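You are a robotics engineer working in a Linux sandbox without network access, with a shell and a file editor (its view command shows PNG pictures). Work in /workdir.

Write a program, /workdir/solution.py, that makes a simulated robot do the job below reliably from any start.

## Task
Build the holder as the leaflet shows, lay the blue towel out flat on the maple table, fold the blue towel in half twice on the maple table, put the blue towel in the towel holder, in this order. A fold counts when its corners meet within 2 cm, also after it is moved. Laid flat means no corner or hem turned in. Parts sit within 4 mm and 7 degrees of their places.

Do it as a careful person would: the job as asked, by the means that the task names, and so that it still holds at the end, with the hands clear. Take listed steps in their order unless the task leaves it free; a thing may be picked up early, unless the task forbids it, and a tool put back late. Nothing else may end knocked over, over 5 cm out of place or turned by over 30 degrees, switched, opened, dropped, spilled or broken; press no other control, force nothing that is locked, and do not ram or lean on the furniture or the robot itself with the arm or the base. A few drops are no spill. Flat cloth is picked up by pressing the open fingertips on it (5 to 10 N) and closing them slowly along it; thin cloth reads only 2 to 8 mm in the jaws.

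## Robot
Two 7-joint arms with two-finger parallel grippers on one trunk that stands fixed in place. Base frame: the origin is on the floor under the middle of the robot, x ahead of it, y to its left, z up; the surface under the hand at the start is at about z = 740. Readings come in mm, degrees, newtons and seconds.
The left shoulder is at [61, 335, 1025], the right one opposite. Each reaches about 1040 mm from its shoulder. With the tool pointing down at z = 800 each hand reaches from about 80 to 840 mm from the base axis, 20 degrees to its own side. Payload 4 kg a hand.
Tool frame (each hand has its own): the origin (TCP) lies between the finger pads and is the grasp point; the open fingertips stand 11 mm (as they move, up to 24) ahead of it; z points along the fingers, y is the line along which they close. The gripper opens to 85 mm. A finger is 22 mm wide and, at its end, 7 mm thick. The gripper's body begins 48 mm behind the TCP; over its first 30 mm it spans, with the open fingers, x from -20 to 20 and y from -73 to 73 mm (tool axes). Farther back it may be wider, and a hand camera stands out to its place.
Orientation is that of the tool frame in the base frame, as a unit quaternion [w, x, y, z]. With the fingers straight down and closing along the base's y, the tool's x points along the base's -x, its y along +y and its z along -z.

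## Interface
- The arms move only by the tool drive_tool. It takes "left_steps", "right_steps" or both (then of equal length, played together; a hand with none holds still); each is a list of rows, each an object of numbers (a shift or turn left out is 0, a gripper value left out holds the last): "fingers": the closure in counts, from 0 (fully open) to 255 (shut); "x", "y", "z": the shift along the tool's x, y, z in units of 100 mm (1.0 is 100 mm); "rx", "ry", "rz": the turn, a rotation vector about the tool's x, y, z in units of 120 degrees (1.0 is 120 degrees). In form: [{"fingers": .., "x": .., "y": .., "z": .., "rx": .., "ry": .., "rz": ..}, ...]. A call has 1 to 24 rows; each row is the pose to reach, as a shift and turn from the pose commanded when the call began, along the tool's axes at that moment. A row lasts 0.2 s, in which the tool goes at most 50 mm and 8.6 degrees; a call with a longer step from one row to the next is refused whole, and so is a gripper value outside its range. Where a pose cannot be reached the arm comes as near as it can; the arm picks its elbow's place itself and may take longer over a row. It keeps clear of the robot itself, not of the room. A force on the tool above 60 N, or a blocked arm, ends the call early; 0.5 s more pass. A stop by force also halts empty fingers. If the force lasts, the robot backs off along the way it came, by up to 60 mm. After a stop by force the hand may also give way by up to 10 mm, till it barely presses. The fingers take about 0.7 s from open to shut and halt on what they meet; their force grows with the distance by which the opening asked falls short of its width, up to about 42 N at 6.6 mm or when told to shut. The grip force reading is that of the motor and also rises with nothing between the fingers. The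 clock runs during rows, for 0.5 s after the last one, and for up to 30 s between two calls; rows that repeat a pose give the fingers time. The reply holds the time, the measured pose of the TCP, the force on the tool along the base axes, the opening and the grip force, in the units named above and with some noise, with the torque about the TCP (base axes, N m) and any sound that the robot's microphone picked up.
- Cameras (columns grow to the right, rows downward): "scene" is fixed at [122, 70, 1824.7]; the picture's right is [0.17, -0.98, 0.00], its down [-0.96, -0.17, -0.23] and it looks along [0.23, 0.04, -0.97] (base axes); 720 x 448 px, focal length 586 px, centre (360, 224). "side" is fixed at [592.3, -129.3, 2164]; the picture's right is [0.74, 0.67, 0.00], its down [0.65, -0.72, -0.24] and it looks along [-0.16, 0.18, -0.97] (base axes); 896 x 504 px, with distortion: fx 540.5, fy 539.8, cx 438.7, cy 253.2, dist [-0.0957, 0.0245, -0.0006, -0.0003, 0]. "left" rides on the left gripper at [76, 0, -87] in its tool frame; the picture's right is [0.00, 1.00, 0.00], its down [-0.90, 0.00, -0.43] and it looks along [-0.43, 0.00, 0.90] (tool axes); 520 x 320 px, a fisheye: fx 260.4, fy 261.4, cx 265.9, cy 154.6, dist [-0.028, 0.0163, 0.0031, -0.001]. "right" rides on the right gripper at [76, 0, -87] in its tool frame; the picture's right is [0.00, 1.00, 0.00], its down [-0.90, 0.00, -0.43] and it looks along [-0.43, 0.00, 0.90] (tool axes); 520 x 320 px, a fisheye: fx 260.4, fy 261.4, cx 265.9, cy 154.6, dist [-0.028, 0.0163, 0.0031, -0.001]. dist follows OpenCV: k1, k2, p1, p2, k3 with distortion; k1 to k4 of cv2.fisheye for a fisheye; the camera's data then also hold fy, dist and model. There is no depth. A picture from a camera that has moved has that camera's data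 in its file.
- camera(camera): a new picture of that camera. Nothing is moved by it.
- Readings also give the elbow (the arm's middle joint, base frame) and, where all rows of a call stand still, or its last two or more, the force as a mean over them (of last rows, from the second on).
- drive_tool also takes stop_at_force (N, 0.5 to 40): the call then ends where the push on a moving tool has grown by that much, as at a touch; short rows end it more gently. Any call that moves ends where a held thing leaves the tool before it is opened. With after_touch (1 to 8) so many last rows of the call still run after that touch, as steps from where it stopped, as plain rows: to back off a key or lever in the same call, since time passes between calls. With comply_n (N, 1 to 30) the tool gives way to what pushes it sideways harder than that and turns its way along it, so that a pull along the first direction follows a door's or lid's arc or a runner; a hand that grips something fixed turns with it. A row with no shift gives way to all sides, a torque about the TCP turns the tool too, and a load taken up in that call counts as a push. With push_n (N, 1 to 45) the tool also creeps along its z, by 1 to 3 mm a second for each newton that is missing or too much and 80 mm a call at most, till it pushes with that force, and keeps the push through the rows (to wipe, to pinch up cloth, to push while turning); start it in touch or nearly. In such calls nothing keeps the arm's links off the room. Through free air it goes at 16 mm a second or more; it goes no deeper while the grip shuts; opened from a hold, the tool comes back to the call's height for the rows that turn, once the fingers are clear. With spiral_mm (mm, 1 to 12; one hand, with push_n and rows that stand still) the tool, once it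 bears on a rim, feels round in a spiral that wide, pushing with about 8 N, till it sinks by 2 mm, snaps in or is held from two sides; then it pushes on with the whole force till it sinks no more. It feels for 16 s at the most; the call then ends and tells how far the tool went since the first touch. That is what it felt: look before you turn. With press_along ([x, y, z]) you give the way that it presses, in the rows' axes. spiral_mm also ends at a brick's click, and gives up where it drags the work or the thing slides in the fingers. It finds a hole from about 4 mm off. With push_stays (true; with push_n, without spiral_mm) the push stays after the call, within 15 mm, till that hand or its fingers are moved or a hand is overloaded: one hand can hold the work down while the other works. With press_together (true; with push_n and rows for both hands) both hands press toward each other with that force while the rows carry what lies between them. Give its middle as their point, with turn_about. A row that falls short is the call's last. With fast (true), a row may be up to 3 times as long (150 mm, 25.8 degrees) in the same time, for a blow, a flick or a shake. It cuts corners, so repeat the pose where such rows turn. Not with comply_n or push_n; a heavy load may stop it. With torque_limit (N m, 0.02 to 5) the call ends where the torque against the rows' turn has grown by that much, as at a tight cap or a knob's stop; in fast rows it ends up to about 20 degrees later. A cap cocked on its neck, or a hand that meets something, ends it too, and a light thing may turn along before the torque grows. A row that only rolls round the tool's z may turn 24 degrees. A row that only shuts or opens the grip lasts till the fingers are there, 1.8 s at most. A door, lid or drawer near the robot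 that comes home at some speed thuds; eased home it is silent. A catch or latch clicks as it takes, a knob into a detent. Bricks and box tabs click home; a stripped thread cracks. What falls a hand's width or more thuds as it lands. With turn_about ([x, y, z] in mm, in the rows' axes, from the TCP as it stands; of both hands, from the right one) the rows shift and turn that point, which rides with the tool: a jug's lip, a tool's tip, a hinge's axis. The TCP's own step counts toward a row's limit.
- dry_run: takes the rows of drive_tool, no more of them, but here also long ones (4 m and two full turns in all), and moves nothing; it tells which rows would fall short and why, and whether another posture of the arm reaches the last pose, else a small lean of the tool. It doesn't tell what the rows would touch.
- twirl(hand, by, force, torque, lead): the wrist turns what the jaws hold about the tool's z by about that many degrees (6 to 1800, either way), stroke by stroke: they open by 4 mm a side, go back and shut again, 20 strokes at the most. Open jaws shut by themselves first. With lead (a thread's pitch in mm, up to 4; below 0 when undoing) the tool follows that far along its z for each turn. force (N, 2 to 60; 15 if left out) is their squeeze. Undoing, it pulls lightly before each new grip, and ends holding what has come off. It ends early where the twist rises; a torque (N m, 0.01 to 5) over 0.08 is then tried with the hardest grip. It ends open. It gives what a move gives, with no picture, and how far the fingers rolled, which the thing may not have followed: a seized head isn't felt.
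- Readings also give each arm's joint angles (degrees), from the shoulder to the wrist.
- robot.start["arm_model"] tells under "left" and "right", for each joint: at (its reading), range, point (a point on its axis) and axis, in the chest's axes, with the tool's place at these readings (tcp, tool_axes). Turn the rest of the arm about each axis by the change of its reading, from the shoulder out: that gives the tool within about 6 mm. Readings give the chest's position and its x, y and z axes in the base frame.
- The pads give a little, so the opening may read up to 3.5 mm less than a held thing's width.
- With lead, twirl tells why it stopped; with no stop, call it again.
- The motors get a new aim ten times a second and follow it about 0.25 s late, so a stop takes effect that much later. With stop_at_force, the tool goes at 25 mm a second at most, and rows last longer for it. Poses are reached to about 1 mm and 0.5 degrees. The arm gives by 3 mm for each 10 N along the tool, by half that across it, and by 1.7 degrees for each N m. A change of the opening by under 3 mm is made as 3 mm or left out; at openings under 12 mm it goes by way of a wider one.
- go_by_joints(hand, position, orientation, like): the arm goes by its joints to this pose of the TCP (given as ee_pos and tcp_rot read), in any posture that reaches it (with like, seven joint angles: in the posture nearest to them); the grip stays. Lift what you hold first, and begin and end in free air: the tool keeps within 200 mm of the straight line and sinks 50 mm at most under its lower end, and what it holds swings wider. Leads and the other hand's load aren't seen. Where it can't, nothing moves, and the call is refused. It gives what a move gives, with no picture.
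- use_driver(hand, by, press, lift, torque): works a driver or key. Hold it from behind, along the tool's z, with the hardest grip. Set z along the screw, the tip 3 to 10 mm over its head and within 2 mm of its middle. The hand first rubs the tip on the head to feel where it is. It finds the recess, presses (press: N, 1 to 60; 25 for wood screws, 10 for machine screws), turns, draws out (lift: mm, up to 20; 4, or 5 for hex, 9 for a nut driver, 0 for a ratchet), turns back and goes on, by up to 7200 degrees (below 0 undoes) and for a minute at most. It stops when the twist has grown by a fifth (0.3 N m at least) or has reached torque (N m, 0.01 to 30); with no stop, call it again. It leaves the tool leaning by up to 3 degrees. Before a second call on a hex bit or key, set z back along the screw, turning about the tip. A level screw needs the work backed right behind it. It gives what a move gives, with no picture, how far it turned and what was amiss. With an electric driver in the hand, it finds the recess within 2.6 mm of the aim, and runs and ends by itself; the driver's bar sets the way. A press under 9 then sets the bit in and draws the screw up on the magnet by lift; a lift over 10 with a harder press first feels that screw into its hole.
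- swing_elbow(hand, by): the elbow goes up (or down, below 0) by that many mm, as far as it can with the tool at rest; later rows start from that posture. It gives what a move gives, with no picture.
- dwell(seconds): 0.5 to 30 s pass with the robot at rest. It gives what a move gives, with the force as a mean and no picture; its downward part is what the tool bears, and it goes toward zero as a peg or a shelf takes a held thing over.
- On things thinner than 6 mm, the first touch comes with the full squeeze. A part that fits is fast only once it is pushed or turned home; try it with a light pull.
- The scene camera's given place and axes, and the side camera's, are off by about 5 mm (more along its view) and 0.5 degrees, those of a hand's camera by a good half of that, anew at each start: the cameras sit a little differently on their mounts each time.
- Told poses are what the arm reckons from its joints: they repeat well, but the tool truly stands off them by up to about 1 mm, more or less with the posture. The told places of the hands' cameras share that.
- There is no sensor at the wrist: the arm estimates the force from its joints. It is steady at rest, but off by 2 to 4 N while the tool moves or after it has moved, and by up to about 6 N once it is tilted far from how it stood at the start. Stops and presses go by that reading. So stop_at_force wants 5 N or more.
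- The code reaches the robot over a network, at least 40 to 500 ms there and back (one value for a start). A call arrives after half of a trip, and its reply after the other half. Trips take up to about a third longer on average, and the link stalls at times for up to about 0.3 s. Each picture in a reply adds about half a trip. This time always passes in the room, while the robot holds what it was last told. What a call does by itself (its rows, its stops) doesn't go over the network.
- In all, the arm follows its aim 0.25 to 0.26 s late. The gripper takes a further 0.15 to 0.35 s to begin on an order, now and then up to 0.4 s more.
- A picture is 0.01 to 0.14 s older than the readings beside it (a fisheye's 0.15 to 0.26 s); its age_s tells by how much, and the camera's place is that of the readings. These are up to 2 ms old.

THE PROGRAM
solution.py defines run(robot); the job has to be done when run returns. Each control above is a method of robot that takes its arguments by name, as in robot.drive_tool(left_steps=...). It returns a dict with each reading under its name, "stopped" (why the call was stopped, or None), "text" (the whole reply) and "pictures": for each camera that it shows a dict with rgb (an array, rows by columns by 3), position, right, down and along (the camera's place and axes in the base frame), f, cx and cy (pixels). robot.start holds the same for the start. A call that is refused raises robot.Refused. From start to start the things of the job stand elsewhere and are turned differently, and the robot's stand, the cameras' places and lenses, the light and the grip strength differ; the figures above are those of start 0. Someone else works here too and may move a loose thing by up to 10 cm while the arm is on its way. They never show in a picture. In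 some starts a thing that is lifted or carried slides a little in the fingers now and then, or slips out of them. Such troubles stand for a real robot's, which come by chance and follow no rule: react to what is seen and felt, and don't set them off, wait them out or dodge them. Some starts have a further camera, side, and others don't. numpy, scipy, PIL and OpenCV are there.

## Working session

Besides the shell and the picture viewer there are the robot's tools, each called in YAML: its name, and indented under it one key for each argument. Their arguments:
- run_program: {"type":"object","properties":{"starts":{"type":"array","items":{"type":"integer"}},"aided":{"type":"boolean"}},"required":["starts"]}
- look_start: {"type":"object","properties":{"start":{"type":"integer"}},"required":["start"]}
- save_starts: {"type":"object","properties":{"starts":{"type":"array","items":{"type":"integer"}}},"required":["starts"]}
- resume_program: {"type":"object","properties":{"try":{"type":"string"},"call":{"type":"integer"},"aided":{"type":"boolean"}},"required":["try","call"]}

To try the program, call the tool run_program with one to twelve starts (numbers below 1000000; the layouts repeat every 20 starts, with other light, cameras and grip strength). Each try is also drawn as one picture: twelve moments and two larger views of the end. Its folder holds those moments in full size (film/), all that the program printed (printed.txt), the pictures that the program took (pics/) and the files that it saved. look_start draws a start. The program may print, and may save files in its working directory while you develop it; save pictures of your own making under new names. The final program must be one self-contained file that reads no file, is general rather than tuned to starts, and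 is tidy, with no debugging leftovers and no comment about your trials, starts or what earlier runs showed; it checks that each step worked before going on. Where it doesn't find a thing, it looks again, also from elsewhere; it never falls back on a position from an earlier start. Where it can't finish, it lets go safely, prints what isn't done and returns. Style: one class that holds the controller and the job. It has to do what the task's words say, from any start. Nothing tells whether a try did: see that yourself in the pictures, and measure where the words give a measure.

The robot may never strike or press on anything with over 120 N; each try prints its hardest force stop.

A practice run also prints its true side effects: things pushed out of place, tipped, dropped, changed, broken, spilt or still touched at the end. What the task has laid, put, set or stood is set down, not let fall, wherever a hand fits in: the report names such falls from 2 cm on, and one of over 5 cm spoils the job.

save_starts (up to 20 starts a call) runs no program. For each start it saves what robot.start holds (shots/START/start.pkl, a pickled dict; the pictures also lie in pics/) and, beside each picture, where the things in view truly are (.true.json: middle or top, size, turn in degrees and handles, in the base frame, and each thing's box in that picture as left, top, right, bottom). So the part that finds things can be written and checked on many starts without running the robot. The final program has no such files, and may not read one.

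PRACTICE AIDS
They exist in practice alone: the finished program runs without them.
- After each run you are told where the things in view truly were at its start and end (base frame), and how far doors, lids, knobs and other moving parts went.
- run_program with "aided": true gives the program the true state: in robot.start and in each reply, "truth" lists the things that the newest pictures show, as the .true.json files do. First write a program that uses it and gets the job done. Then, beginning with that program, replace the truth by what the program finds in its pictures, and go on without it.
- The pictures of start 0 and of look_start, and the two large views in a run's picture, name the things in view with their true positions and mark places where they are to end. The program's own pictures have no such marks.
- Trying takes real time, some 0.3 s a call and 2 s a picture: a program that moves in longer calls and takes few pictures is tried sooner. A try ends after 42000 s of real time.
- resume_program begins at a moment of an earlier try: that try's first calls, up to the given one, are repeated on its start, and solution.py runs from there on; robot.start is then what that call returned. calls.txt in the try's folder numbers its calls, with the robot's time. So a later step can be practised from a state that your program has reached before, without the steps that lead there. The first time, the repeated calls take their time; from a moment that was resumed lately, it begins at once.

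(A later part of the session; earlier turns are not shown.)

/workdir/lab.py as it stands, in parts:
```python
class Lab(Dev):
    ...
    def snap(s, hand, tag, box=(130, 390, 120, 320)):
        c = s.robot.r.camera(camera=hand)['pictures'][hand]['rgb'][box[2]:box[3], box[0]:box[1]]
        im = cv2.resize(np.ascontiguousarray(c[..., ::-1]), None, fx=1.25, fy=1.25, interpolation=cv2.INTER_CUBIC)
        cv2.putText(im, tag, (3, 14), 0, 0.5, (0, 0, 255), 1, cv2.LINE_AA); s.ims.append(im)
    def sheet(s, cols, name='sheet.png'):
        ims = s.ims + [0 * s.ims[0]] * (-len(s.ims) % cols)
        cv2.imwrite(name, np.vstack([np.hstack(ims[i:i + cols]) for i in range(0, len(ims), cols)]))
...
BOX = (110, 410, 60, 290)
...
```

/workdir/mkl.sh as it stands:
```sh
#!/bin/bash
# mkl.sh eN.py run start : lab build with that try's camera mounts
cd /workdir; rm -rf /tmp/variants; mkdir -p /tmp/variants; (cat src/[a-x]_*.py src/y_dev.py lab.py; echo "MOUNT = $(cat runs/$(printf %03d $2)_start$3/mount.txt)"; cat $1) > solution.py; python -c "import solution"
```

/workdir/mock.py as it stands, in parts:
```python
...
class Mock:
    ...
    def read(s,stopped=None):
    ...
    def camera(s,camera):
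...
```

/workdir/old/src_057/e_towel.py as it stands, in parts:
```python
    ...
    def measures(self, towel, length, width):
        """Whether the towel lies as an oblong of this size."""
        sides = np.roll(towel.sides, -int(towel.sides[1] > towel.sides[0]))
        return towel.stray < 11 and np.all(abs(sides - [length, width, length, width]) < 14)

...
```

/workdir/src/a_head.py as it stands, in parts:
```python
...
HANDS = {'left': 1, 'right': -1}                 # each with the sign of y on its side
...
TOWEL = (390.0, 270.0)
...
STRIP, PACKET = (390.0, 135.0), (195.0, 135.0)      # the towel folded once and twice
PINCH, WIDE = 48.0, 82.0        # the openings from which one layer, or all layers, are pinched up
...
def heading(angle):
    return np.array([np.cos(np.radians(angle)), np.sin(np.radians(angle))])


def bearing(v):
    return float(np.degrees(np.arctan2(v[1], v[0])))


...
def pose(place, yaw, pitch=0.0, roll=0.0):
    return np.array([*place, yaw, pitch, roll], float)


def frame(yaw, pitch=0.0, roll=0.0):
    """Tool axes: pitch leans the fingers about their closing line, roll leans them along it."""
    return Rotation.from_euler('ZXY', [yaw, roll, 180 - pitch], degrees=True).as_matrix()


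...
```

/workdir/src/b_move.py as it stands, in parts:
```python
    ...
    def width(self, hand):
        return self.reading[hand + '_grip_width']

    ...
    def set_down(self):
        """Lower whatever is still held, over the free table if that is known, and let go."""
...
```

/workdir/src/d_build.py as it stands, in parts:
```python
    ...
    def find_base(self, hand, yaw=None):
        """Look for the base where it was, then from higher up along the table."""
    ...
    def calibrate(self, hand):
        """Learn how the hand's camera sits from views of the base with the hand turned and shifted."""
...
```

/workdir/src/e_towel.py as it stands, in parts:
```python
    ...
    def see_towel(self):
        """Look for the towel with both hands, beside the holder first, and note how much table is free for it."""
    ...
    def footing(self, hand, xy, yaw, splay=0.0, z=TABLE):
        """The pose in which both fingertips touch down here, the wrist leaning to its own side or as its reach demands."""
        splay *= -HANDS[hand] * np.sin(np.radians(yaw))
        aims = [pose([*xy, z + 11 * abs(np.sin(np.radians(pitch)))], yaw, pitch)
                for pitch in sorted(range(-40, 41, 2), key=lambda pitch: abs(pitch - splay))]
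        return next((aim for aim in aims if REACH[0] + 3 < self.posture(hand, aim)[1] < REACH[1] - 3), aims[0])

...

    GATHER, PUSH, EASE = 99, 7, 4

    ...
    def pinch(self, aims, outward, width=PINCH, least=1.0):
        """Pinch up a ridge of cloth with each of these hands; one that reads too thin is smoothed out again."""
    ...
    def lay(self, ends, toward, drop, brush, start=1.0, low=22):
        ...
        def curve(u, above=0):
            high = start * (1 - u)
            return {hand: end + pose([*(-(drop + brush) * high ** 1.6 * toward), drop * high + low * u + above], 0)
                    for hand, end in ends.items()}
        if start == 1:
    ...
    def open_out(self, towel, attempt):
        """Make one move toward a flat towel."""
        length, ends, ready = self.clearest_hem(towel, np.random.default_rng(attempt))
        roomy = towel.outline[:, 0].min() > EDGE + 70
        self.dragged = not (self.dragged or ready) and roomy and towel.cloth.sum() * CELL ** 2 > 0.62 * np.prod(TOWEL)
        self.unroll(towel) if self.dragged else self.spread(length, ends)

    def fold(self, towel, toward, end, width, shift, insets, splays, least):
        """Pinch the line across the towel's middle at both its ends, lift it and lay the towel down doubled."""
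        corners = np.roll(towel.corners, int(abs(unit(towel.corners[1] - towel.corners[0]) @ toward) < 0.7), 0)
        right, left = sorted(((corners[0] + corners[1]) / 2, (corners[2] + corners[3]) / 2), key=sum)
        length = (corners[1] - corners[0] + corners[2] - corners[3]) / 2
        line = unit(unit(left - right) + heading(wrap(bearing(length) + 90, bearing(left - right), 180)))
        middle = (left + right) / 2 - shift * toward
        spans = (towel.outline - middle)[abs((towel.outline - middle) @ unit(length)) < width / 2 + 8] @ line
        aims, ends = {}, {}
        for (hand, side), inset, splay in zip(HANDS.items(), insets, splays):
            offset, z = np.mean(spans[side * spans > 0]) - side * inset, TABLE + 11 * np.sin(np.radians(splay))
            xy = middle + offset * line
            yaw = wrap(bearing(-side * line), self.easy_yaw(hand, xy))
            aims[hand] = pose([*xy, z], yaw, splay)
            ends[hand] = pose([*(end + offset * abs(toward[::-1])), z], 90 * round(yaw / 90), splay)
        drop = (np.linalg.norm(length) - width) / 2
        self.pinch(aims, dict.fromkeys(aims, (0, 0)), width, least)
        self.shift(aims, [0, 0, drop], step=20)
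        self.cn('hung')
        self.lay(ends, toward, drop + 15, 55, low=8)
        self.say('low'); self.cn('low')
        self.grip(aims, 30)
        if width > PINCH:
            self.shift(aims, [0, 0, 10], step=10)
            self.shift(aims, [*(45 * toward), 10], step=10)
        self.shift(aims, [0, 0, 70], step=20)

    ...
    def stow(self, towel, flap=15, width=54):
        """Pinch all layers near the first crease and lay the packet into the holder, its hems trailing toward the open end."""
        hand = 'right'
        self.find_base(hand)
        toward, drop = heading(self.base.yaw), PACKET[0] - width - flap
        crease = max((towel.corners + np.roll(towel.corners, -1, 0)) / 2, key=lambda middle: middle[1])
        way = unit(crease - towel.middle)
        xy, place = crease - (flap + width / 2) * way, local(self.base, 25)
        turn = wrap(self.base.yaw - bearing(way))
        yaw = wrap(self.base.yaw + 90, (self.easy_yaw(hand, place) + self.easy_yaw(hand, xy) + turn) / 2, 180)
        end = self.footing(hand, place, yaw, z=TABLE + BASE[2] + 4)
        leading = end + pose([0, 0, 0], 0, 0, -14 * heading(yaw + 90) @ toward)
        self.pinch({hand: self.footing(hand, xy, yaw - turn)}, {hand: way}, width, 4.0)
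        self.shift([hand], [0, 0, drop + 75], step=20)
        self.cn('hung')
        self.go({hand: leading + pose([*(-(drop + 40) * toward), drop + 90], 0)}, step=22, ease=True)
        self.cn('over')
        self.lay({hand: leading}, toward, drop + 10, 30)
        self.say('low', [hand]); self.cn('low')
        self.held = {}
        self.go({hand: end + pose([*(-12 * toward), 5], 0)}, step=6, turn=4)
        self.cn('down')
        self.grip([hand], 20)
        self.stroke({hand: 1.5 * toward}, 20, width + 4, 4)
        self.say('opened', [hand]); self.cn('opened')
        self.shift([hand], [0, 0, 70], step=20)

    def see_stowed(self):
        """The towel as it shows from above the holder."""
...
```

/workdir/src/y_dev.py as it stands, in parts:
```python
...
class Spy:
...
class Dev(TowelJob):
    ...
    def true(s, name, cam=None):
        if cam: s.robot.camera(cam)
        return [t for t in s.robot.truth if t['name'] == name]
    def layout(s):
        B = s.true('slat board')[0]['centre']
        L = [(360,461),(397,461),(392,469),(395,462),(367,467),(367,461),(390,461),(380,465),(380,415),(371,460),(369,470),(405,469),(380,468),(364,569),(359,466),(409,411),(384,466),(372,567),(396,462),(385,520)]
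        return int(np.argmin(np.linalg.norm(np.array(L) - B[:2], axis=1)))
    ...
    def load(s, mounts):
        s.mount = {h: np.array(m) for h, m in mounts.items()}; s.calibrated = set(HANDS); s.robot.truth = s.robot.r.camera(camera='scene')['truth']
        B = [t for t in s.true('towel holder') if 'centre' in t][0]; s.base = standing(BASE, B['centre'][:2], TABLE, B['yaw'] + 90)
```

resume_program:
  try: "058_start153"
  call: 174
  aided: true

```text
start 153: the program crashed; ended at 510 s after 89 calls; force stops 0; side effects: none; picture: runs/071_start153/film.png
truly, at the start (base frame, mm): towel holder middle [407.0, -124.0, 749.0], turned -103.0 degrees; side slat middle [367.0, 609.0, 782.0], turned -94.0 degrees; side slat middle [364.0, 569.0, 782.0], turned -94.0 degrees; cross slat middle [361.0, 529.0, 786.0], turned -94.0 degrees; blue towel middle [382.0, 236.0, 761.0], its own corners [[458.0, 146.0, 741.0], [402.0, 233.0, 741.0], [352.0, 397.0, 741.0], [470.0, 241.0, 741.0]], 27% lying open; maple table top [585.0, 220.0, 740.0], turned -90.0 degrees; towel holder top [389.0, -120.0, 759.0], turned -103.0 degrees; slat board middle [364.0, 569.0, 754.0], turned -94.0 degrees; towel holder leaflet middle [692.0, 206.0, 873.0], turned -90.0 degrees
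truly, at the end (base frame, mm): towel holder middle [407.0, -124.0, 749.0], turned -103.0 degrees; side slat middle [385.0, -220.0, 777.0], turned -103.0 degrees; side slat middle [429.0, -29.0, 777.0], turned -103.0 degrees; cross slat middle [515.0, -149.0, 793.0], turned -13.0 degrees; blue towel middle [390.0, 252.0, 745.0], its own corners [[334.0, 158.0, 741.0], [331.0, 164.0, 747.0], [313.0, 171.0, 741.0], [323.0, 153.0, 742.0]], 27% lying open; maple table top [585.0, 220.0, 740.0], turned -90.0 degrees; towel holder top [390.0, -120.0, 759.0], turned -103.0 degrees; slat board middle [364.0, 570.0, 754.0], turned -94.0 degrees
VARIANT (58, 32, (22, 30))
start    [532,66,741] c1[-273,9,0] c2[-265,399,5] c3[5,388,0] M479
tent     [533,81,741] c1[-275,9,0] c2[-268,370,5] c3[6,359,0] M457
closed   [533,82,741] c1[-276,11,0] c2[-270,366,6] c3[5,358,0] M455
hung     [538,249,770] c1[-271,21,-2] c2[-279,33,-3] c3[-9,4,-4] M281
low      [542,157,742] c1[-275,3,1] c2[-284,8,-1] c3[-9,0,-1] M284
half     [542,157,742] c1[-275,3,1] c2[-284,8,-1] c3[-9,0,-1] M284
7 [285. 195. 275. 192.] 29
tent     [528,159,742] c1[-245,2,1] c2[-254,6,-1] c3[-8,0,-1] M254
closed   [520,158,743] c1[-224,1,0] c2[-240,7,-2] c3[-4,1,-2] M240
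hung     [398,167,774] c1[-19,2,29] c2[-11,13,1] c3[-3,-6,0] M35
low      [339,158,741] c1[6,4,6] c2[-19,12,0] c3[-10,-6,1] M27
packet   [334,158,741] c1[-3,6,6] c2[-21,13,0] c3[-11,-5,1] M25
11 [149. 191. 133. 205.] 52
Traceback (most recent call last):
  File "solution.py", line 1498, in run
    J.stow(t); t = J.see_stowed(); show('stowed', J.C()); print(round(t.stray), t.sides.round(), J.robot.calls)
    ~~~~~~^^^
  File "solution.py", line 1185, in stow
    self.find_base(hand)
    ~~~~~~~~~~~~~~^^^^^^
  File "solution.py", line 730, in find_base
    raise RuntimeError('the base of the holder was not found')
RuntimeError: the base of the holder was not found
```

View /workdir/runs/071_start153/sheet.png

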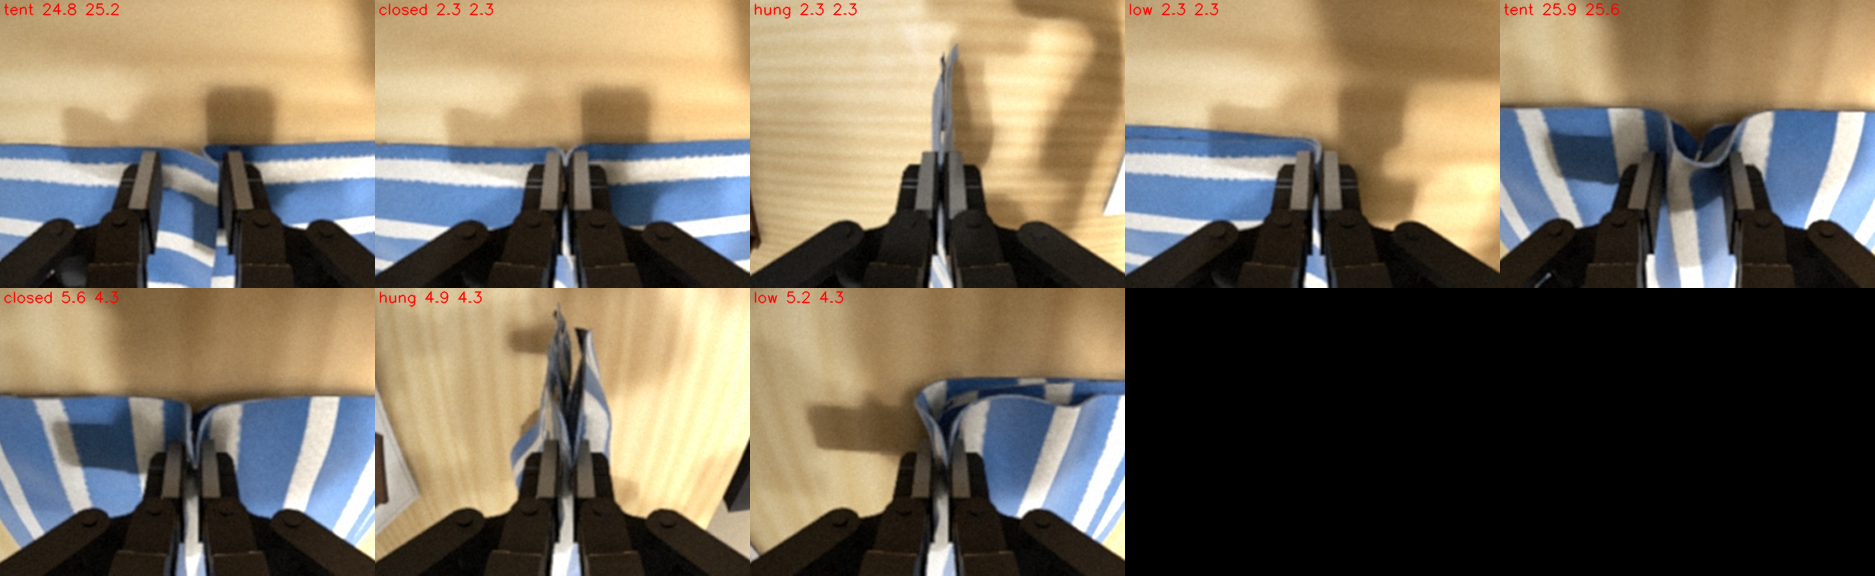

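```bash
cd /workdir; for s in $(seq 152 163); do grep -B1 -E "^(FLAT|STRIP)" runs/058_start$s/say.txt | grep SEE | head -2 | sed -e 's/.*| //' -e 's/#.*)//' | cut -c1-190; done; python - <<'E'
import json,glob
f=glob.glob('shots/100/pics/*scene*.true.json') or glob.glob('shots/0/pics/*scene*.true.json')
T=json.load(open(f[0])); T=T if isinstance(T,list) else T.get('things',T)
print([t for t in T if t['name']=='blue towel'])
E
```

```text
open 0.99 top 749 L 391 388 S 271 269 D 478 470 [[530,-48,1],[259,-37,1],[267,351,9],[536,343,1]]  
open 0.51 top 756 L 396 389 S 9 10 D 395 390 [[351,-48,1],[345,-42,2],[345,347,11],[347,348,1]]  
open 1.0 top 750 L 388 390 S 273 270 D 479 470 [[532,66,1],[259,75,1],[267,465,6],[537,454,1]]  
open 0.51 top 757 L 397 393 S 7 9 D 399 391 [[348,64,1],[345,70,2],[347,463,8],[353,461,1]]  
open 0.99 top 752 L 395 392 S 267 265 D 477 473 [[528,-34,1],[261,-30,3],[263,362,12],[528,361,1]]  
open 0.5 top 755 L 398 390 S 6 14 D 395 393 [[348,-40,1],[348,-35,5],[347,355,13],[353,358,1]]  
open 1.0 top 749 L 394 392 S 269 271 D 480 474 [[528,-105,1],[259,-93,1],[269,299,1],[540,289,1]]  
open 0.5 top 758 L 398 393 S 5 4 D 398 393 [[350,-106,1],[348,-101,2],[346,292,3],[350,292,1]]  
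open 1.0 top 753 L 395 390 S 272 269 D 478 476 [[528,-34,1],[256,-22,1],[269,368,10],[538,361,1]]  
open 0.5 top 762 L 394 392 S 9 16 D 399 386 [[350,-26,1],[345,-18,1],[362,373,12],[351,368,1]]  
open 0.97 top 757 L 391 389 S 274 258 D 478 466 [[528,41,1],[255,64,1],[284,452,6],[541,432,1]]  
open 0.52 top 756 L 392 390 S 10 12 D 399 383 [[352,39,1],[347,48,1],[357,438,7],[350,431,1]]  
open 1.0 top 751 L 394 389 S 272 268 D 481 471 [[530,-67,1],[258,-53,1],[268,336,8],[536,327,1]]  
open 0.5 top 760 L 396 391 S 10 10 D 399 387 [[349,-59,1],[346,-50,2],[365,340,8],[359,337,1]]  
open 1.0 top 751 L 395 389 S 273 268 D 478 475 [[530,-5,1],[257,7,1],[270,396,10],[538,390,1]]  
open 0.5 top 758 L 398 389 S 9 12 D 395 392 [[354,-4,1],[347,2,1],[349,391,12],[351,394,1]]  
open 0.99 top 750 L 385 389 S 270 264 D 474 467 [[530,-33,1],[260,-27,1],[268,362,7],[532,352,1]]  
open 0.51 top 759 L 397 388 S 11 8 D 396 389 [[353,-40,1],[345,-32,1],[349,356,8],[353,357,1]]  
open 0.97 top 753 L 389 383 S 274 263 D 473 467 [[536,-24,1],[262,-13,1],[274,370,9],[537,365,2]]  
open 0.5 top 758 L 395 391 S 13 11 D 403 383 [[352,-40,1],[346,-28,1],[356,363,8],[352,355,1]]  
open 1.0 top 749 L 387 389 S 265 265 D 472 467 [[530,-38,1],[265,-34,1],[268,355,8],[533,349,1]]  
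open 0.5 top 757 L 396 389 S 6 10 D 395 390 [[349,-44,1],[347,-38,2],[348,351,10],[352,352,1]]  
open 0.99 top 750 L 393 388 S 272 268 D 478 472 [[530,-37,1],[258,-27,1],[266,361,8],[534,356,1]]  
open 0.5 top 757 L 398 389 S 6 9 D 394 393 [[348,-35,1],[346,-30,4],[348,359,9],[351,363,1]]  
[{'name': 'blue towel', 'centre': [382.0, 136.0, 761.0], 'corners': [[330.0, 95.0, 744.0], [458.0, 46.0, 741.0], [445.0, 213.0, 759.0], [352.0, 297.0, 741.0]], 'top_z': 811.0, 'own_corners': [[458.0, 46.0, 741.0], [402.0, 133.0, 741.0], [352.0, 297.0, 741.0], [470.0, 141.0, 741.0]], 'lies_open': 0.27, 'box': [261, 174, 402, 257]}]
```

```bash
cd /workdir; for s in $(seq 152 163); do echo $s $(grep -E "^(BUILT|FLAT|STRIP|PACKET|STOWED|FAILED)" runs/058_start$s/say.txt | sed -e 's/ #[0-9]* t[0-9]*//' | cut -c1-16 | tr '\n' ' ') $(stat -c %y runs/058_start$s/film.png | cut -c12-19) $(stat -c %y runs/058_start$s/p001* | cut -c12-19); done; tail -n 12 runs/071_start153/say.txt | cut -c1-200
```

```text
152 BUILT(674) FLAT(1303) STRIP(1467) PACKET(1718) STOWED(1930) 00:00:00 21:52:26
153 BUILT(405) FLAT(1016) STRIP(1155) PACKET(1381) STOWED(1646) 00:00:00 21:52:59
154 BUILT(440) FLAT(1031) STRIP(1174) PACKET(1345) STOWED(1629) 00:00:00 21:53:01
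155 BUILT(428) FLAT(1080) STRIP(1205) PACKET(1404) STOWED(1676) 00:00:00 21:52:52
156 BUILT(1362) FLAT(1847) STRIP(1976) PACKET(2235) STOWED(2524) 00:00:00 21:52:27
157 BUILT(556) FLAT(1467) STRIP(1645) FAILED RuntimeEr 00:00:00 21:52:29
158 BUILT(446) FLAT(1066) STRIP(1228) FAILED RuntimeEr 00:00:00 21:52:27
159 BUILT(664) FLAT(1356) STRIP(1494) PACKET(1692) STOWED(1921) 00:00:00 21:52:28
160 BUILT(400) FLAT(999) STRIP(1153) PACKET(1313) STOWED(1519) 00:00:00 21:52:59
161 BUILT(406) FLAT(738) STRIP(901) PACKET(1147) STOWED(1352) 00:00:00 21:52:21
162 BUILT(385) FLAT(971) STRIP(1115) PACKET(1280) STOWED(1568) 00:00:00 21:53:09
163 BUILT(401) FLAT(1014) STRIP(1155) PACKET(1347) STOWED(1666) 00:00:00 21:53:00
SEE p2 stray 6 sides [269. 390. 273. 390.] mid [395. 264.] | open 1.0 top 750 L 388 390 S 273 270 D 479 470 [[532,66,1],[259,75,1],[267,465,6],[537,454,1]] #6 t368(14) 
closed #13 t397(154)  l: [516.7 261.2 743.3] F[0.8, -0.1, -0.1] w2.3 r: [270.6 266.6 742.6] F[-1.0, 1.1, 0.6] w2.3
pinched #15 t400(179)  l: [516.2 261.3 782.8] F[1.5, 0.1, -1.9] w2.3 r: [271.7 268.1 784.4] F[-0.7, -0.1, -1.8] w2.3
low #19 t412(248)  l: [521.2 337.1 747.6] F[1.2, -0.5, 0.4] w2.3 r: [276.9 336.4 748. ] F[-2.6, 1.0, -1.2] w2.3
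SEE p4 stray 7 sides [285. 195. 275. 192.] mid [400. 253.] | open 0.53 top 756 L 9 10 S 275 275 D 284 266 [[542,157,2],[267,160,3],[258,165,1],[533,157,1]] #29 t430(288) 
closed #36 t453(402)  l: [400.9 327.6 745.8] F[0.4, -1.2, 0.9] w5.6 r: [398. 188. 745.] F[-0.7, 1.8, 0.5] w4.3
pinched #38 t456(435)  l: [400.4 327.8 784.9] F[0.9, 0.1, -2.2] w4.9 r: [397.5 188.1 786.3] F[-1.6, 0.8, -0.7] w4.3
low #42 t467(516)  l: [442.  327.8 751.3] F[0.4, -0.1, 5.5] w5.2 r: [440.5 187.8 754.5] F[-2.5, 1.6, 4.8] w4.3
SEE p6 stray 11 sides [149. 191. 133. 205.] mid [388. 253.] | open 0.27 top 766 L 12 20 S 9 21 D 25 14 [[334,158,1],[331,164,7],[313,171,1],[323,153,2]] #52 t484(565) 
```

```bash
cd /workdir; python - <<'E'
p='src/e_towel.py'; s=open(p).read()
s=s.replace('''            return {hand: end + pose([*(-(drop + brush) * high ** 1.6 * toward), drop * high + low * u + above], 0)
''','''            back = drop * high + brush * (0.2 * high + 0.8 * high ** 3) if self.TAUT else (drop + brush) * high ** 1.6
            return {hand: end + pose([*(-back * toward), drop * high + low * u + above], 0)
''')
s=s.replace("GATHER, PUSH, EASE = 99, 7, 4","GATHER, PUSH, EASE, TAUT, BIAS = 99, 7, 4, 0, 0")
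s=s.replace('''        middle = (left + right) / 2 - shift * toward
''','''        line = heading(bearing(line) + self.BIAS)
        middle = (left + right) / 2 - shift * toward
''')
s=s.replace('''        self.find_base(hand)
        toward, drop = heading(self.base.yaw), PACKET[0] - width - flap''','''        self.find_base(hand)
        toward, drop = heading(self.base.yaw), PACKET[0] - width - flap
        tilt = 3 * (flap < 0)''')
s=s.replace('''        self.pinch({hand: self.footing(hand, xy, yaw - turn)}, {hand: way}, width, 4.0)''','''        aim = self.footing(hand, xy, yaw - turn) + pose([0, 0, 0], 0, 0, -tilt * heading(yaw - turn + 90) @ way)
        self.pinch({hand: aim}, {hand: way}, width, 4.0)''')
open(p,'w').write(s)
E
cat >> lab.py <<'E'
class Batch(Lab):
    def note(s, tag, extra=''):
        T = [t for t in s.robot.r.camera(camera='scene')['truth'] if t['name'] == 'blue towel']
        with open('note.txt', 'a') as o: print(repr((tag, s.robot.calls, T[0]['own_corners'] if T else None, [s.width(h) for h in HANDS], T[0]['top_z'] if T else 0, extra)), file=o)
    stage = ''
    def cn(s, tag):
        if s.stage: s.note(s.stage + tag)
        if s.stage in s.snaps and tag in s.snaps[s.stage]: s.snap('right', f'{s.stage}{tag} {s.width("left")} {s.width("right")}', BOX)
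    snaps = {}
    def flatten(s):
        for hand in ('right', 'left'): s.calibrate(hand)
        open('mount.txt', 'w').write(repr({h: m.tolist() for h, m in s.mount.items()}))
        for attempt in range(5):
            t = s.see_towel()
            if measures(t, TOWEL, 11): return t
            try: s.open_out(t, attempt)
            except InterruptedError: s.set_down()
        raise RuntimeError('not flat')
    def seen(s, tag, t):
        s.note(tag, (round(t.stray), t.sides.round().tolist())); return t
E
cat > e55.py <<'E'
def run(robot):
    J = Batch(Spy(robot)); k = J.layout() % 12; J.snaps = {'2': ('tent', 'closed', 'hung', 'low'), '3': ('tent', 'closed', 'hung', 'low', 'down', 'opened')}
    V = dict(bias=(0, 0.8, -0.8)[k % 3], taut1=k % 2, pinch=((58, 42, 7), (48, 34, 6))[k % 2], inset=(17, 30)[k // 2 % 2], taut2=int(k % 3 > 0), stow=((15, 54), (-6, 50), (-6, 70))[k // 4])
    open('V.txt', 'w').write(repr(V))
    try:
        t = J.seen('flat', J.flatten())
        J.stage = '1'; J.BIAS = V['bias']; J.TAUT = V['taut1']
        J.fold(t, np.array([0, 1]), np.array([400, np.mean(J.lane) + 70]), PINCH, 0, (13.5, 13.5), (0, 0), 1.0)
        t = J.seen('half', J.see_towel())
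        J.stage = '2'; J.BIAS = 0; J.TAUT = V['taut2']; W, J.GATHER, J.EASE = V['pinch']
        J.fold(t, np.array([1, 0]), np.array([440, t.middle[1]]), W, 0, (22, V['inset']), (8, 8), 1.0)
        t = J.seen('packet', J.see_towel())
        J.stage = '3'; J.GATHER = 38 if V['stow'][0] > 0 else 99; J.EASE = 5; J.TAUT = 1
        J.stow(t, *V['stow']); J.seen('stowed', J.see_stowed())
    except (RuntimeError, InterruptedError, robot.Refused) as e: print('FAILED', repr(e))
    finally:
        if J.ims: J.sheet(5)
    raise SystemError
E
cat > nb.py <<'E'
import sys,glob,numpy as np
run=int(sys.argv[1]); tags=sys.argv[2:]
for d in sorted(glob.glob(f'runs/{run:03d}_start*')):
    try: N=[eval(l) for l in open(d+'/note.txt')]
    except FileNotFoundError: print(d[-3:],'no notes'); continue
    print(d[-3:],open(d+'/V.txt').read().replace("'",'').replace(' ',''))
    for tag,calls,c,w,top,ex in N:
        if c is None or (tags and tag not in tags): continue
        c=np.array(c); M=max(np.linalg.norm(a-b) for a in c for b in c); f=lambda v:str(np.round(v).astype(int).tolist()).replace(' ','')
        if tag in('flat',): print(f'   {tag} D {np.linalg.norm(c[0]-c[2])-np.linalg.norm(c[1]-c[3]):.0f}',ex)
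        elif tag[0]=='1' or tag in('half','2tent','2closed'): print(f'   {tag} #{calls} c0{f(c[0])} 3-0{f(c[3]-c[0])} 2-1{f(c[2]-c[1])} 1-0{f(c[1]-c[0])} w{w}',ex)
        else: print(f'   {tag} #{calls} c0{f(c[0])} c3{f(c[3]-c[0])} c2{f(c[2]-c[0])} c1{f(c[1]-c[0])} M{M:.0f} w{w} top{top-740:.0f}',ex)
E
./mkl.sh e55.py 58 153; python - <<'E'
import numpy as np, sys
sys.path.insert(0,'/workdir'); import solution as S
# check that the tilt lowers the outer finger, and that 'leading' puts the wrist behind
for yaw in (-180,-90,0):
    way=S.heading(yaw+90); a=S.pose([0,0,0],yaw,0,-3*S.heading(yaw+90)@way); R=S.frame(*a[3:]); y=R[:,1]*np.sign(R[:2,1]@way); print(yaw,'outer finger dz',(25*y)[2].round(2),'wrist along way',(-300*R[:2,2]@way).round())
E
timeout 500 python mock.py 4 2>&1 | tail -n 8
```

```text
-180 outer finger dz -1.31 wrist along way 16.0
-90 outer finger dz -1.31 wrist along way 16.0
0 outer finger dz -1.31 wrist along way 16.0
CRASH Traceback (most recent call last):
  File "/workdir/mock.py", line 85, in <module>
    with contextlib.redirect_stdout(out): S.run(m)
                                          ~~~~~^^^
  File "/workdir/solution.py", line 1530, in run
    raise SystemError
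SystemError
```

run_program:
  starts: [200,201,202,203,204,205,206,207,208,209,210,211]
  aided: true

```text
start 200: the program crashed; ended at 340 s after 182 calls; force stops 0; side effects: none; picture: runs/072_start200/film.png
truly, at the start (base frame, mm): towel holder middle [388.0, -211.0, 749.0], turned -78.0 degrees; side slat middle [363.0, 501.0, 782.0], turned -94.0 degrees; side slat middle [360.0, 461.0, 782.0], turned -94.0 degrees; cross slat middle [357.0, 422.0, 786.0], turned -94.0 degrees; blue towel middle [382.0, 136.0, 761.0], its own corners [[458.0, 46.0, 741.0], [402.0, 133.0, 741.0], [352.0, 297.0, 741.0], [470.0, 141.0, 741.0]], 27% lying open; maple table top [585.0, 120.0, 740.0], turned -90.0 degrees; towel holder top [370.0, -214.0, 759.0], turned -78.0 degrees; slat board middle [360.0, 461.0, 754.0], turned -94.0 degrees; towel holder leaflet middle [696.0, 138.0, 873.0], turned -88.0 degrees
truly, at the end (base frame, mm): towel holder middle [388.0, -211.0, 749.0], turned -78.0 degrees; side slat middle [363.0, 501.0, 782.0], turned -94.0 degrees; side slat middle [360.0, 461.0, 782.0], turned -94.0 degrees; cross slat middle [357.0, 422.0, 786.0], turned -94.0 degrees; blue towel middle [362.0, -230.0, 765.0], its own corners [[242.0, -308.0, 749.0], [271.0, -180.0, 763.0], [268.0, -163.0, 760.0], [268.0, -177.0, 760.0]], 32% lying open; maple table top [585.0, 120.0, 740.0], turned -90.0 degrees; towel holder top [370.0, -214.0, 759.0], turned -78.0 degrees; slat board middle [360.0, 461.0, 754.0], turned -94.0 degrees
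Traceback (most recent call last):
  File "solution.py", line 1530, in run
    raise SystemError
SystemError

start 201: the program crashed; ended at 345 s after 180 calls; force stops 0; side effects: none; picture: runs/072_start201/film.png
truly, at the start (base frame, mm): towel holder middle [401.0, -213.0, 749.0], turned -107.0 degrees; side slat middle [402.0, 501.0, 782.0], turned -97.0 degrees; side slat middle [397.0, 461.0, 782.0], turned -97.0 degrees; cross slat middle [392.0, 422.0, 786.0], turned -97.0 degrees; blue towel middle [382.0, 136.0, 761.0], its own corners [[458.0, 46.0, 741.0], [402.0, 133.0, 741.0], [352.0, 297.0, 741.0], [470.0, 141.0, 741.0]], 27% lying open; maple table top [585.0, 120.0, 740.0], turned -90.0 degrees; towel holder top [384.0, -208.0, 759.0], turned -107.0 degrees; slat board middle [397.0, 461.0, 754.0], turned -97.0 degrees; towel holder leaflet middle [716.0, 138.0, 873.0], turned -93.0 degrees
truly, at the end (base frame, mm): towel holder middle [401.0, -213.0, 749.0], turned -107.0 degrees; side slat middle [401.0, 502.0, 782.0], turned -97.0 degrees; side slat middle [397.0, 462.0, 782.0], turned -97.0 degrees; cross slat middle [392.0, 422.0, 786.0], turned -97.0 degrees; blue towel middle [371.0, -214.0, 767.0], its own corners [[238.0, -200.0, 759.0], [333.0, -116.0, 762.0], [325.0, -114.0, 760.0], [302.0, -128.0, 760.0]], 28% lying open; maple table top [585.0, 120.0, 740.0], turned -90.0 degrees; towel holder top [384.0, -208.0, 759.0], turned -107.0 degrees; slat board middle [397.0, 462.0, 754.0], turned -97.0 degrees
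Traceback (most recent call last):
  File "solution.py", line 1530, in run
    raise SystemError
SystemError

start 202: the program crashed; ended at 353 s after 182 calls; force stops 0; side effects: none; picture: runs/072_start202/film.png
truly, at the start (base frame, mm): towel holder middle [371.0, -204.0, 749.0], turned -99.0 degrees; side slat middle [383.0, 508.0, 782.0], turned -76.0 degrees; side slat middle [392.0, 469.0, 782.0], turned -76.0 degrees; cross slat middle [402.0, 430.0, 786.0], turned -76.0 degrees; blue towel middle [382.0, 136.0, 761.0], its own corners [[458.0, 46.0, 741.0], [402.0, 133.0, 741.0], [352.0, 297.0, 741.0], [470.0, 141.0, 741.0]], 27% lying open; maple table top [585.0, 120.0, 740.0], turned -90.0 degrees; towel holder top [353.0, -201.0, 759.0], turned -99.0 degrees; towel holder leaflet middle [717.0, 127.0, 873.0], turned -93.0 degrees; slat board middle [392.0, 469.0, 754.0], turned -76.0 degrees
truly, at the end (base frame, mm): towel holder middle [371.0, -204.0, 749.0], turned -99.0 degrees; side slat middle [383.0, 508.0, 782.0], turned -76.0 degrees; side slat middle [392.0, 469.0, 782.0], turned -76.0 degrees; cross slat middle [402.0, 430.0, 786.0], turned -76.0 degrees; blue towel middle [344.0, -200.0, 765.0], its own corners [[230.0, -155.0, 760.0], [278.0, -119.0, 762.0], [276.0, -116.0, 760.0], [272.0, -141.0, 760.0]], 27% lying open; maple table top [585.0, 120.0, 740.0], turned -90.0 degrees; towel holder top [353.0, -201.0, 759.0], turned -99.0 degrees; slat board middle [392.0, 469.0, 754.0], turned -76.0 degrees
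Traceback (most recent call last):
  File "solution.py", line 1530, in run
    raise SystemError
SystemError

start 203: the program crashed; ended at 358 s after 180 calls; force stops 0; side effects: none; picture: runs/072_start203/film.png
truly, at the start (base frame, mm): towel holder middle [382.0, -221.0, 749.0], turned -105.0 degrees; side slat middle [395.0, 503.0, 782.0], turned -90.0 degrees; side slat middle [395.0, 463.0, 782.0], turned -90.0 degrees; cross slat middle [395.0, 423.0, 786.0], turned -90.0 degrees; blue towel middle [382.0, 136.0, 761.0], its own corners [[458.0, 46.0, 741.0], [402.0, 133.0, 741.0], [352.0, 297.0, 741.0], [470.0, 141.0, 741.0]], 27% lying open; maple table top [585.0, 120.0, 740.0], turned -90.0 degrees; towel holder top [365.0, -216.0, 759.0], turned -105.0 degrees; slat board middle [395.0, 463.0, 754.0], turned -90.0 degrees; towel holder leaflet middle [701.0, 96.0, 873.0], turned -98.0 degrees
truly, at the end (base frame, mm): towel holder middle [382.0, -221.0, 749.0], turned -105.0 degrees; side slat middle [395.0, 503.0, 782.0], turned -90.0 degrees; side slat middle [395.0, 463.0, 782.0], turned -90.0 degrees; cross slat middle [395.0, 423.0, 786.0], turned -90.0 degrees; blue towel middle [368.0, -217.0, 766.0], its own corners [[263.0, -142.0, 760.0], [317.0, -135.0, 760.0], [373.0, -114.0, 755.0], [363.0, -178.0, 760.0]], 32% lying open; maple table top [585.0, 120.0, 740.0], turned -90.0 degrees; towel holder top [365.0, -216.0, 759.0], turned -105.0 degrees; slat board middle [395.0, 463.0, 754.0], turned -90.0 degrees
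Traceback (most recent call last):
  File "solution.py", line 1530, in run
    raise SystemError
SystemError

start 204: the program crashed; ended at 310 s after 156 calls; force stops 0; side effects: dish towel is still touched; picture: runs/072_start204/film.png
truly, at the start (base frame, mm): towel holder middle [399.0, -226.0, 749.0], turned -64.0 degrees; side slat middle [366.0, 507.0, 782.0], turned -88.0 degrees; side slat middle [367.0, 467.0, 782.0], turned -88.0 degrees; cross slat middle [369.0, 427.0, 786.0], turned -88.0 degrees; blue towel middle [382.0, 136.0, 761.0], its own corners [[458.0, 46.0, 741.0], [402.0, 133.0, 741.0], [352.0, 297.0, 741.0], [470.0, 141.0, 741.0]], 27% lying open; maple table top [585.0, 120.0, 740.0], turned -90.0 degrees; towel holder top [383.0, -234.0, 759.0], turned -64.0 degrees; slat board middle [367.0, 467.0, 754.0], turned -88.0 degrees; towel holder leaflet middle [693.0, 120.0, 873.0], turned -90.0 degrees
truly, at the end (base frame, mm): towel holder middle [399.0, -226.0, 749.0], turned -64.0 degrees; side slat middle [366.0, 507.0, 782.0], turned -88.0 degrees; side slat middle [367.0, 467.0, 782.0], turned -88.0 degrees; cross slat middle [369.0, 427.0, 786.0], turned -88.0 degrees; blue towel middle [392.0, 147.0, 745.0], its own corners [[344.0, 51.0, 741.0], [331.0, 52.0, 743.0], [327.0, 53.0, 741.0], [328.0, 64.0, 741.0]], 26% lying open; maple table top [585.0, 120.0, 740.0], turned -90.0 degrees; towel holder top [383.0, -234.0, 759.0], turned -64.0 degrees; slat board middle [367.0, 467.0, 754.0], turned -88.0 degrees; towel holder leaflet middle [693.0, 120.0, 873.0], turned -90.0 degrees
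FAILED InterruptedError(array([386.3, 239.6]))
Traceback (most recent call last):
  File "solution.py", line 1530, in run
    raise SystemError
SystemError

start 205: the program crashed; ended at 332 s after 154 calls; force stops 0; side effects: dish towel is still touched; picture: runs/072_start205/film.png
truly, at the start (base frame, mm): towel holder middle [375.0, -223.0, 749.0], turned -77.0 degrees; side slat middle [369.0, 501.0, 782.0], turned -93.0 degrees; side slat middle [367.0, 461.0, 782.0], turned -93.0 degrees; cross slat middle [364.0, 421.0, 786.0], turned -93.0 degrees; blue towel middle [382.0, 136.0, 761.0], its own corners [[458.0, 46.0, 741.0], [402.0, 133.0, 741.0], [352.0, 297.0, 741.0], [470.0, 141.0, 741.0]], 27% lying open; maple table top [585.0, 120.0, 740.0], turned -90.0 degrees; towel holder top [358.0, -227.0, 759.0], turned -77.0 degrees; slat board middle [367.0, 461.0, 754.0], turned -93.0 degrees; towel holder leaflet middle [703.0, 141.0, 873.0], turned -93.0 degrees
truly, at the end (base frame, mm): towel holder middle [375.0, -223.0, 749.0], turned -77.0 degrees; side slat middle [369.0, 501.0, 782.0], turned -93.0 degrees; side slat middle [367.0, 461.0, 782.0], turned -93.0 degrees; cross slat middle [364.0, 421.0, 786.0], turned -93.0 degrees; blue towel middle [372.0, 174.0, 748.0], its own corners [[330.0, 50.0, 741.0], [325.0, 66.0, 741.0], [250.0, 160.0, 741.0], [361.0, 176.0, 741.0]], 32% lying open; maple table top [585.0, 120.0, 740.0], turned -90.0 degrees; towel holder top [358.0, -227.0, 759.0], turned -77.0 degrees; slat board middle [367.0, 461.0, 754.0], turned -93.0 degrees; towel holder leaflet middle [703.0, 141.0, 873.0], turned -93.0 degrees
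FAILED InterruptedError(array([363.5, 237.6]))
Traceback (most recent call last):
  File "solution.py", line 1530, in run
    raise SystemError
SystemError

start 206: the program crashed; ended at 301 s after 156 calls; force stops 0; side effects: dish towel is still touched; picture: runs/072_start206/film.png
truly, at the start (base frame, mm): towel holder middle [388.0, -199.0, 749.0], turned -70.0 degrees; side slat middle [391.0, 501.0, 782.0], turned -91.0 degrees; side slat middle [390.0, 461.0, 782.0], turned -91.0 degrees; cross slat middle [390.0, 421.0, 786.0], turned -91.0 degrees; blue towel middle [382.0, 136.0, 761.0], its own corners [[458.0, 46.0, 741.0], [402.0, 133.0, 741.0], [352.0, 297.0, 741.0], [470.0, 141.0, 741.0]], 27% lying open; maple table top [585.0, 120.0, 740.0], turned -90.0 degrees; towel holder top [371.0, -205.0, 759.0], turned -70.0 degrees; slat board middle [390.0, 461.0, 754.0], turned -91.0 degrees; towel holder leaflet middle [695.0, 98.0, 873.0], turned -93.0 degrees; filter base middle [879.0, 543.0, 772.0], turned -99.0 degrees
truly, at the end (base frame, mm): towel holder middle [388.0, -199.0, 749.0], turned -70.0 degrees; side slat middle [391.0, 501.0, 782.0], turned -91.0 degrees; side slat middle [390.0, 461.0, 782.0], turned -91.0 degrees; cross slat middle [390.0, 421.0, 786.0], turned -91.0 degrees; blue towel middle [399.0, 160.0, 747.0], its own corners [[375.0, 50.0, 741.0], [342.0, 67.0, 741.0], [320.0, 75.0, 741.0], [326.0, 84.0, 741.0]], 27% lying open; maple table top [585.0, 120.0, 740.0], turned -90.0 degrees; towel holder top [371.0, -205.0, 759.0], turned -70.0 degrees; slat board middle [390.0, 461.0, 754.0], turned -91.0 degrees; towel holder leaflet middle [695.0, 98.0, 873.0], turned -93.0 degrees
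FAILED InterruptedError(array([391.7, 249.2]))
Traceback (most recent call last):
  File "solution.py", line 1530, in run
    raise SystemError
SystemError

start 207: the program crashed; ended at 356 s after 156 calls; force stops 0; side effects: dish towel is still touched; picture: runs/072_start207/film.png
truly, at the start (base frame, mm): towel holder middle [353.0, -201.0, 749.0], turned -89.0 degrees; side slat middle [380.0, 505.0, 782.0], turned -90.0 degrees; side slat middle [380.0, 465.0, 782.0], turned -90.0 degrees; cross slat middle [380.0, 425.0, 786.0], turned -90.0 degrees; blue towel middle [382.0, 136.0, 761.0], its own corners [[458.0, 46.0, 741.0], [402.0, 133.0, 741.0], [352.0, 297.0, 741.0], [470.0, 141.0, 741.0]], 27% lying open; maple table top [585.0, 120.0, 740.0], turned -90.0 degrees; towel holder top [335.0, -201.0, 759.0], turned -89.0 degrees; slat board middle [380.0, 465.0, 754.0], turned -90.0 degrees; towel holder leaflet middle [684.0, 145.0, 873.0], turned -81.0 degrees
truly, at the end (base frame, mm): towel holder middle [353.0, -201.0, 749.0], turned -89.0 degrees; side slat middle [380.0, 505.0, 782.0], turned -90.0 degrees; side slat middle [380.0, 465.0, 782.0], turned -90.0 degrees; cross slat middle [380.0, 425.0, 786.0], turned -90.0 degrees; blue towel middle [381.0, 145.0, 747.0], its own corners [[323.0, 52.0, 741.0], [323.0, 58.0, 757.0], [314.0, 54.0, 743.0], [320.0, 56.0, 742.0]], 23% lying open; maple table top [585.0, 120.0, 740.0], turned -90.0 degrees; towel holder top [335.0, -201.0, 759.0], turned -89.0 degrees; slat board middle [380.0, 465.0, 754.0], turned -90.0 degrees; towel holder leaflet middle [684.0, 145.0, 873.0], turned -81.0 degrees
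FAILED InterruptedError(array([381.2, 221.7]))
Traceback (most recent call last):
  File "solution.py", line 1530, in run
    raise SystemError
SystemError

start 208: the program crashed; ended at 318 s after 180 calls; force stops 0; side effects: none; picture: runs/072_start208/film.png
truly, at the start (base frame, mm): towel holder middle [383.0, -256.0, 749.0], turned -101.0 degrees; side slat middle [380.0, 455.0, 782.0], turned -90.0 degrees; side slat middle [380.0, 415.0, 782.0], turned -90.0 degrees; cross slat middle [380.0, 375.0, 786.0], turned -90.0 degrees; blue towel middle [382.0, 86.0, 761.0], its own corners [[458.0, -4.0, 741.0], [402.0, 83.0, 741.0], [352.0, 247.0, 741.0], [470.0, 91.0, 741.0]], 27% lying open; maple table top [585.0, 70.0, 740.0], turned -90.0 degrees; towel holder top [366.0, -253.0, 759.0], turned -101.0 degrees; slat board middle [380.0, 415.0, 754.0], turned -90.0 degrees; towel holder leaflet middle [722.0, 42.0, 873.0], turned -93.0 degrees
truly, at the end (base frame, mm): towel holder middle [383.0, -256.0, 749.0], turned -101.0 degrees; side slat middle [380.0, 455.0, 782.0], turned -90.0 degrees; side slat middle [380.0, 415.0, 782.0], turned -90.0 degrees; cross slat middle [380.0, 375.0, 786.0], turned -90.0 degrees; blue towel middle [361.0, -256.0, 766.0], its own corners [[277.0, -197.0, 760.0], [280.0, -177.0, 764.0], [282.0, -162.0, 760.0], [294.0, -176.0, 760.0]], 28% lying open; maple table top [585.0, 70.0, 740.0], turned -90.0 degrees; towel holder top [366.0, -253.0, 759.0], turned -101.0 degrees; slat board middle [380.0, 415.0, 754.0], turned -90.0 degrees
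Traceback (most recent call last):
  File "solution.py", line 1530, in run
    raise SystemError
SystemError

start 209: the program crashed; ended at 334 s after 178 calls; force stops 0; side effects: none; picture: runs/072_start209/film.png
truly, at the start (base frame, mm): towel holder middle [400.0, -207.0, 749.0], turned -84.0 degrees; side slat middle [372.0, 500.0, 782.0], turned -91.0 degrees; side slat middle [371.0, 460.0, 782.0], turned -91.0 degrees; cross slat middle [370.0, 420.0, 786.0], turned -91.0 degrees; blue towel middle [382.0, 136.0, 761.0], its own corners [[458.0, 46.0, 741.0], [402.0, 133.0, 741.0], [352.0, 297.0, 741.0], [470.0, 141.0, 741.0]], 27% lying open; maple table top [585.0, 120.0, 740.0], turned -90.0 degrees; towel holder top [383.0, -209.0, 759.0], turned -84.0 degrees; slat board middle [371.0, 460.0, 754.0], turned -91.0 degrees; towel holder leaflet middle [711.0, 125.0, 873.0], turned -85.0 degrees
truly, at the end (base frame, mm): towel holder middle [400.0, -207.0, 749.0], turned -84.0 degrees; side slat middle [372.0, 500.0, 782.0], turned -91.0 degrees; side slat middle [371.0, 460.0, 782.0], turned -91.0 degrees; cross slat middle [370.0, 420.0, 786.0], turned -91.0 degrees; blue towel middle [367.0, -213.0, 767.0], its own corners [[239.0, -196.0, 753.0], [248.0, -176.0, 758.0], [297.0, -139.0, 760.0], [387.0, -198.0, 760.0]], 33% lying open; maple table top [585.0, 120.0, 740.0], turned -90.0 degrees; towel holder top [383.0, -209.0, 759.0], turned -84.0 degrees; slat board middle [371.0, 460.0, 754.0], turned -91.0 degrees
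Traceback (most recent call last):
  File "solution.py", line 1530, in run
    raise SystemError
SystemError

start 210: the program crashed; ended at 358 s after 205 calls; force stops 0; side effects: none; picture: runs/072_start210/film.png
truly, at the start (base frame, mm): towel holder middle [401.0, -219.0, 749.0], turned -89.0 degrees; side slat middle [363.0, 509.0, 782.0], turned -81.0 degrees; side slat middle [369.0, 470.0, 782.0], turned -81.0 degrees; cross slat middle [375.0, 430.0, 786.0], turned -81.0 degrees; blue towel middle [382.0, 136.0, 761.0], its own corners [[458.0, 46.0, 741.0], [402.0, 133.0, 741.0], [352.0, 297.0, 741.0], [470.0, 141.0, 741.0]], 27% lying open; maple table top [585.0, 120.0, 740.0], turned -90.0 degrees; towel holder top [383.0, -219.0, 759.0], turned -89.0 degrees; slat board middle [369.0, 470.0, 754.0], turned -81.0 degrees; towel holder leaflet middle [690.0, 129.0, 873.0], turned -98.0 degrees
truly, at the end (base frame, mm): towel holder middle [401.0, -219.0, 749.0], turned -89.0 degrees; side slat middle [363.0, 509.0, 782.0], turned -81.0 degrees; side slat middle [369.0, 470.0, 782.0], turned -81.0 degrees; cross slat middle [375.0, 430.0, 786.0], turned -81.0 degrees; blue towel middle [369.0, -256.0, 767.0], its own corners [[251.0, -355.0, 741.0], [300.0, -160.0, 777.0], [329.0, -121.0, 759.0], [252.0, -313.0, 756.0]], 36% lying open; maple table top [585.0, 120.0, 740.0], turned -90.0 degrees; towel holder top [383.0, -219.0, 759.0], turned -89.0 degrees; slat board middle [369.0, 470.0, 754.0], turned -81.0 degrees
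Traceback (most recent call last):
  File "solution.py", line 1530, in run
    raise SystemError
SystemError

start 211: the program crashed; ended at 334 s after 178 calls; force stops 0; side effects: none; picture: runs/072_start211/film.png
truly, at the start (base frame, mm): towel holder middle [361.0, -219.0, 749.0], turned -86.0 degrees; side slat middle [405.0, 509.0, 782.0], turned -90.0 degrees; side slat middle [405.0, 469.0, 782.0], turned -90.0 degrees; cross slat middle [405.0, 429.0, 786.0], turned -90.0 degrees; blue towel middle [382.0, 136.0, 761.0], its own corners [[458.0, 46.0, 741.0], [402.0, 133.0, 741.0], [352.0, 297.0, 741.0], [470.0, 141.0, 741.0]], 27% lying open; maple table top [585.0, 120.0, 740.0], turned -90.0 degrees; towel holder top [343.0, -220.0, 759.0], turned -86.0 degrees; slat board middle [405.0, 469.0, 754.0], turned -90.0 degrees; towel holder leaflet middle [697.0, 118.0, 873.0], turned -98.0 degrees
truly, at the end (base frame, mm): towel holder middle [361.0, -219.0, 749.0], turned -86.0 degrees; side slat middle [405.0, 509.0, 782.0], turned -90.0 degrees; side slat middle [405.0, 469.0, 782.0], turned -90.0 degrees; cross slat middle [405.0, 429.0, 786.0], turned -90.0 degrees; blue towel middle [348.0, -227.0, 766.0], its own corners [[238.0, -197.0, 762.0], [263.0, -171.0, 763.0], [255.0, -162.0, 760.0], [260.0, -163.0, 760.0]], 25% lying open; maple table top [585.0, 120.0, 740.0], turned -90.0 degrees; towel holder top [343.0, -220.0, 759.0], turned -86.0 degrees; slat board middle [405.0, 469.0, 754.0], turned -90.0 degrees
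Traceback (most recent call last):
  File "solution.py", line 1530, in run
    raise SystemError
SystemError
```

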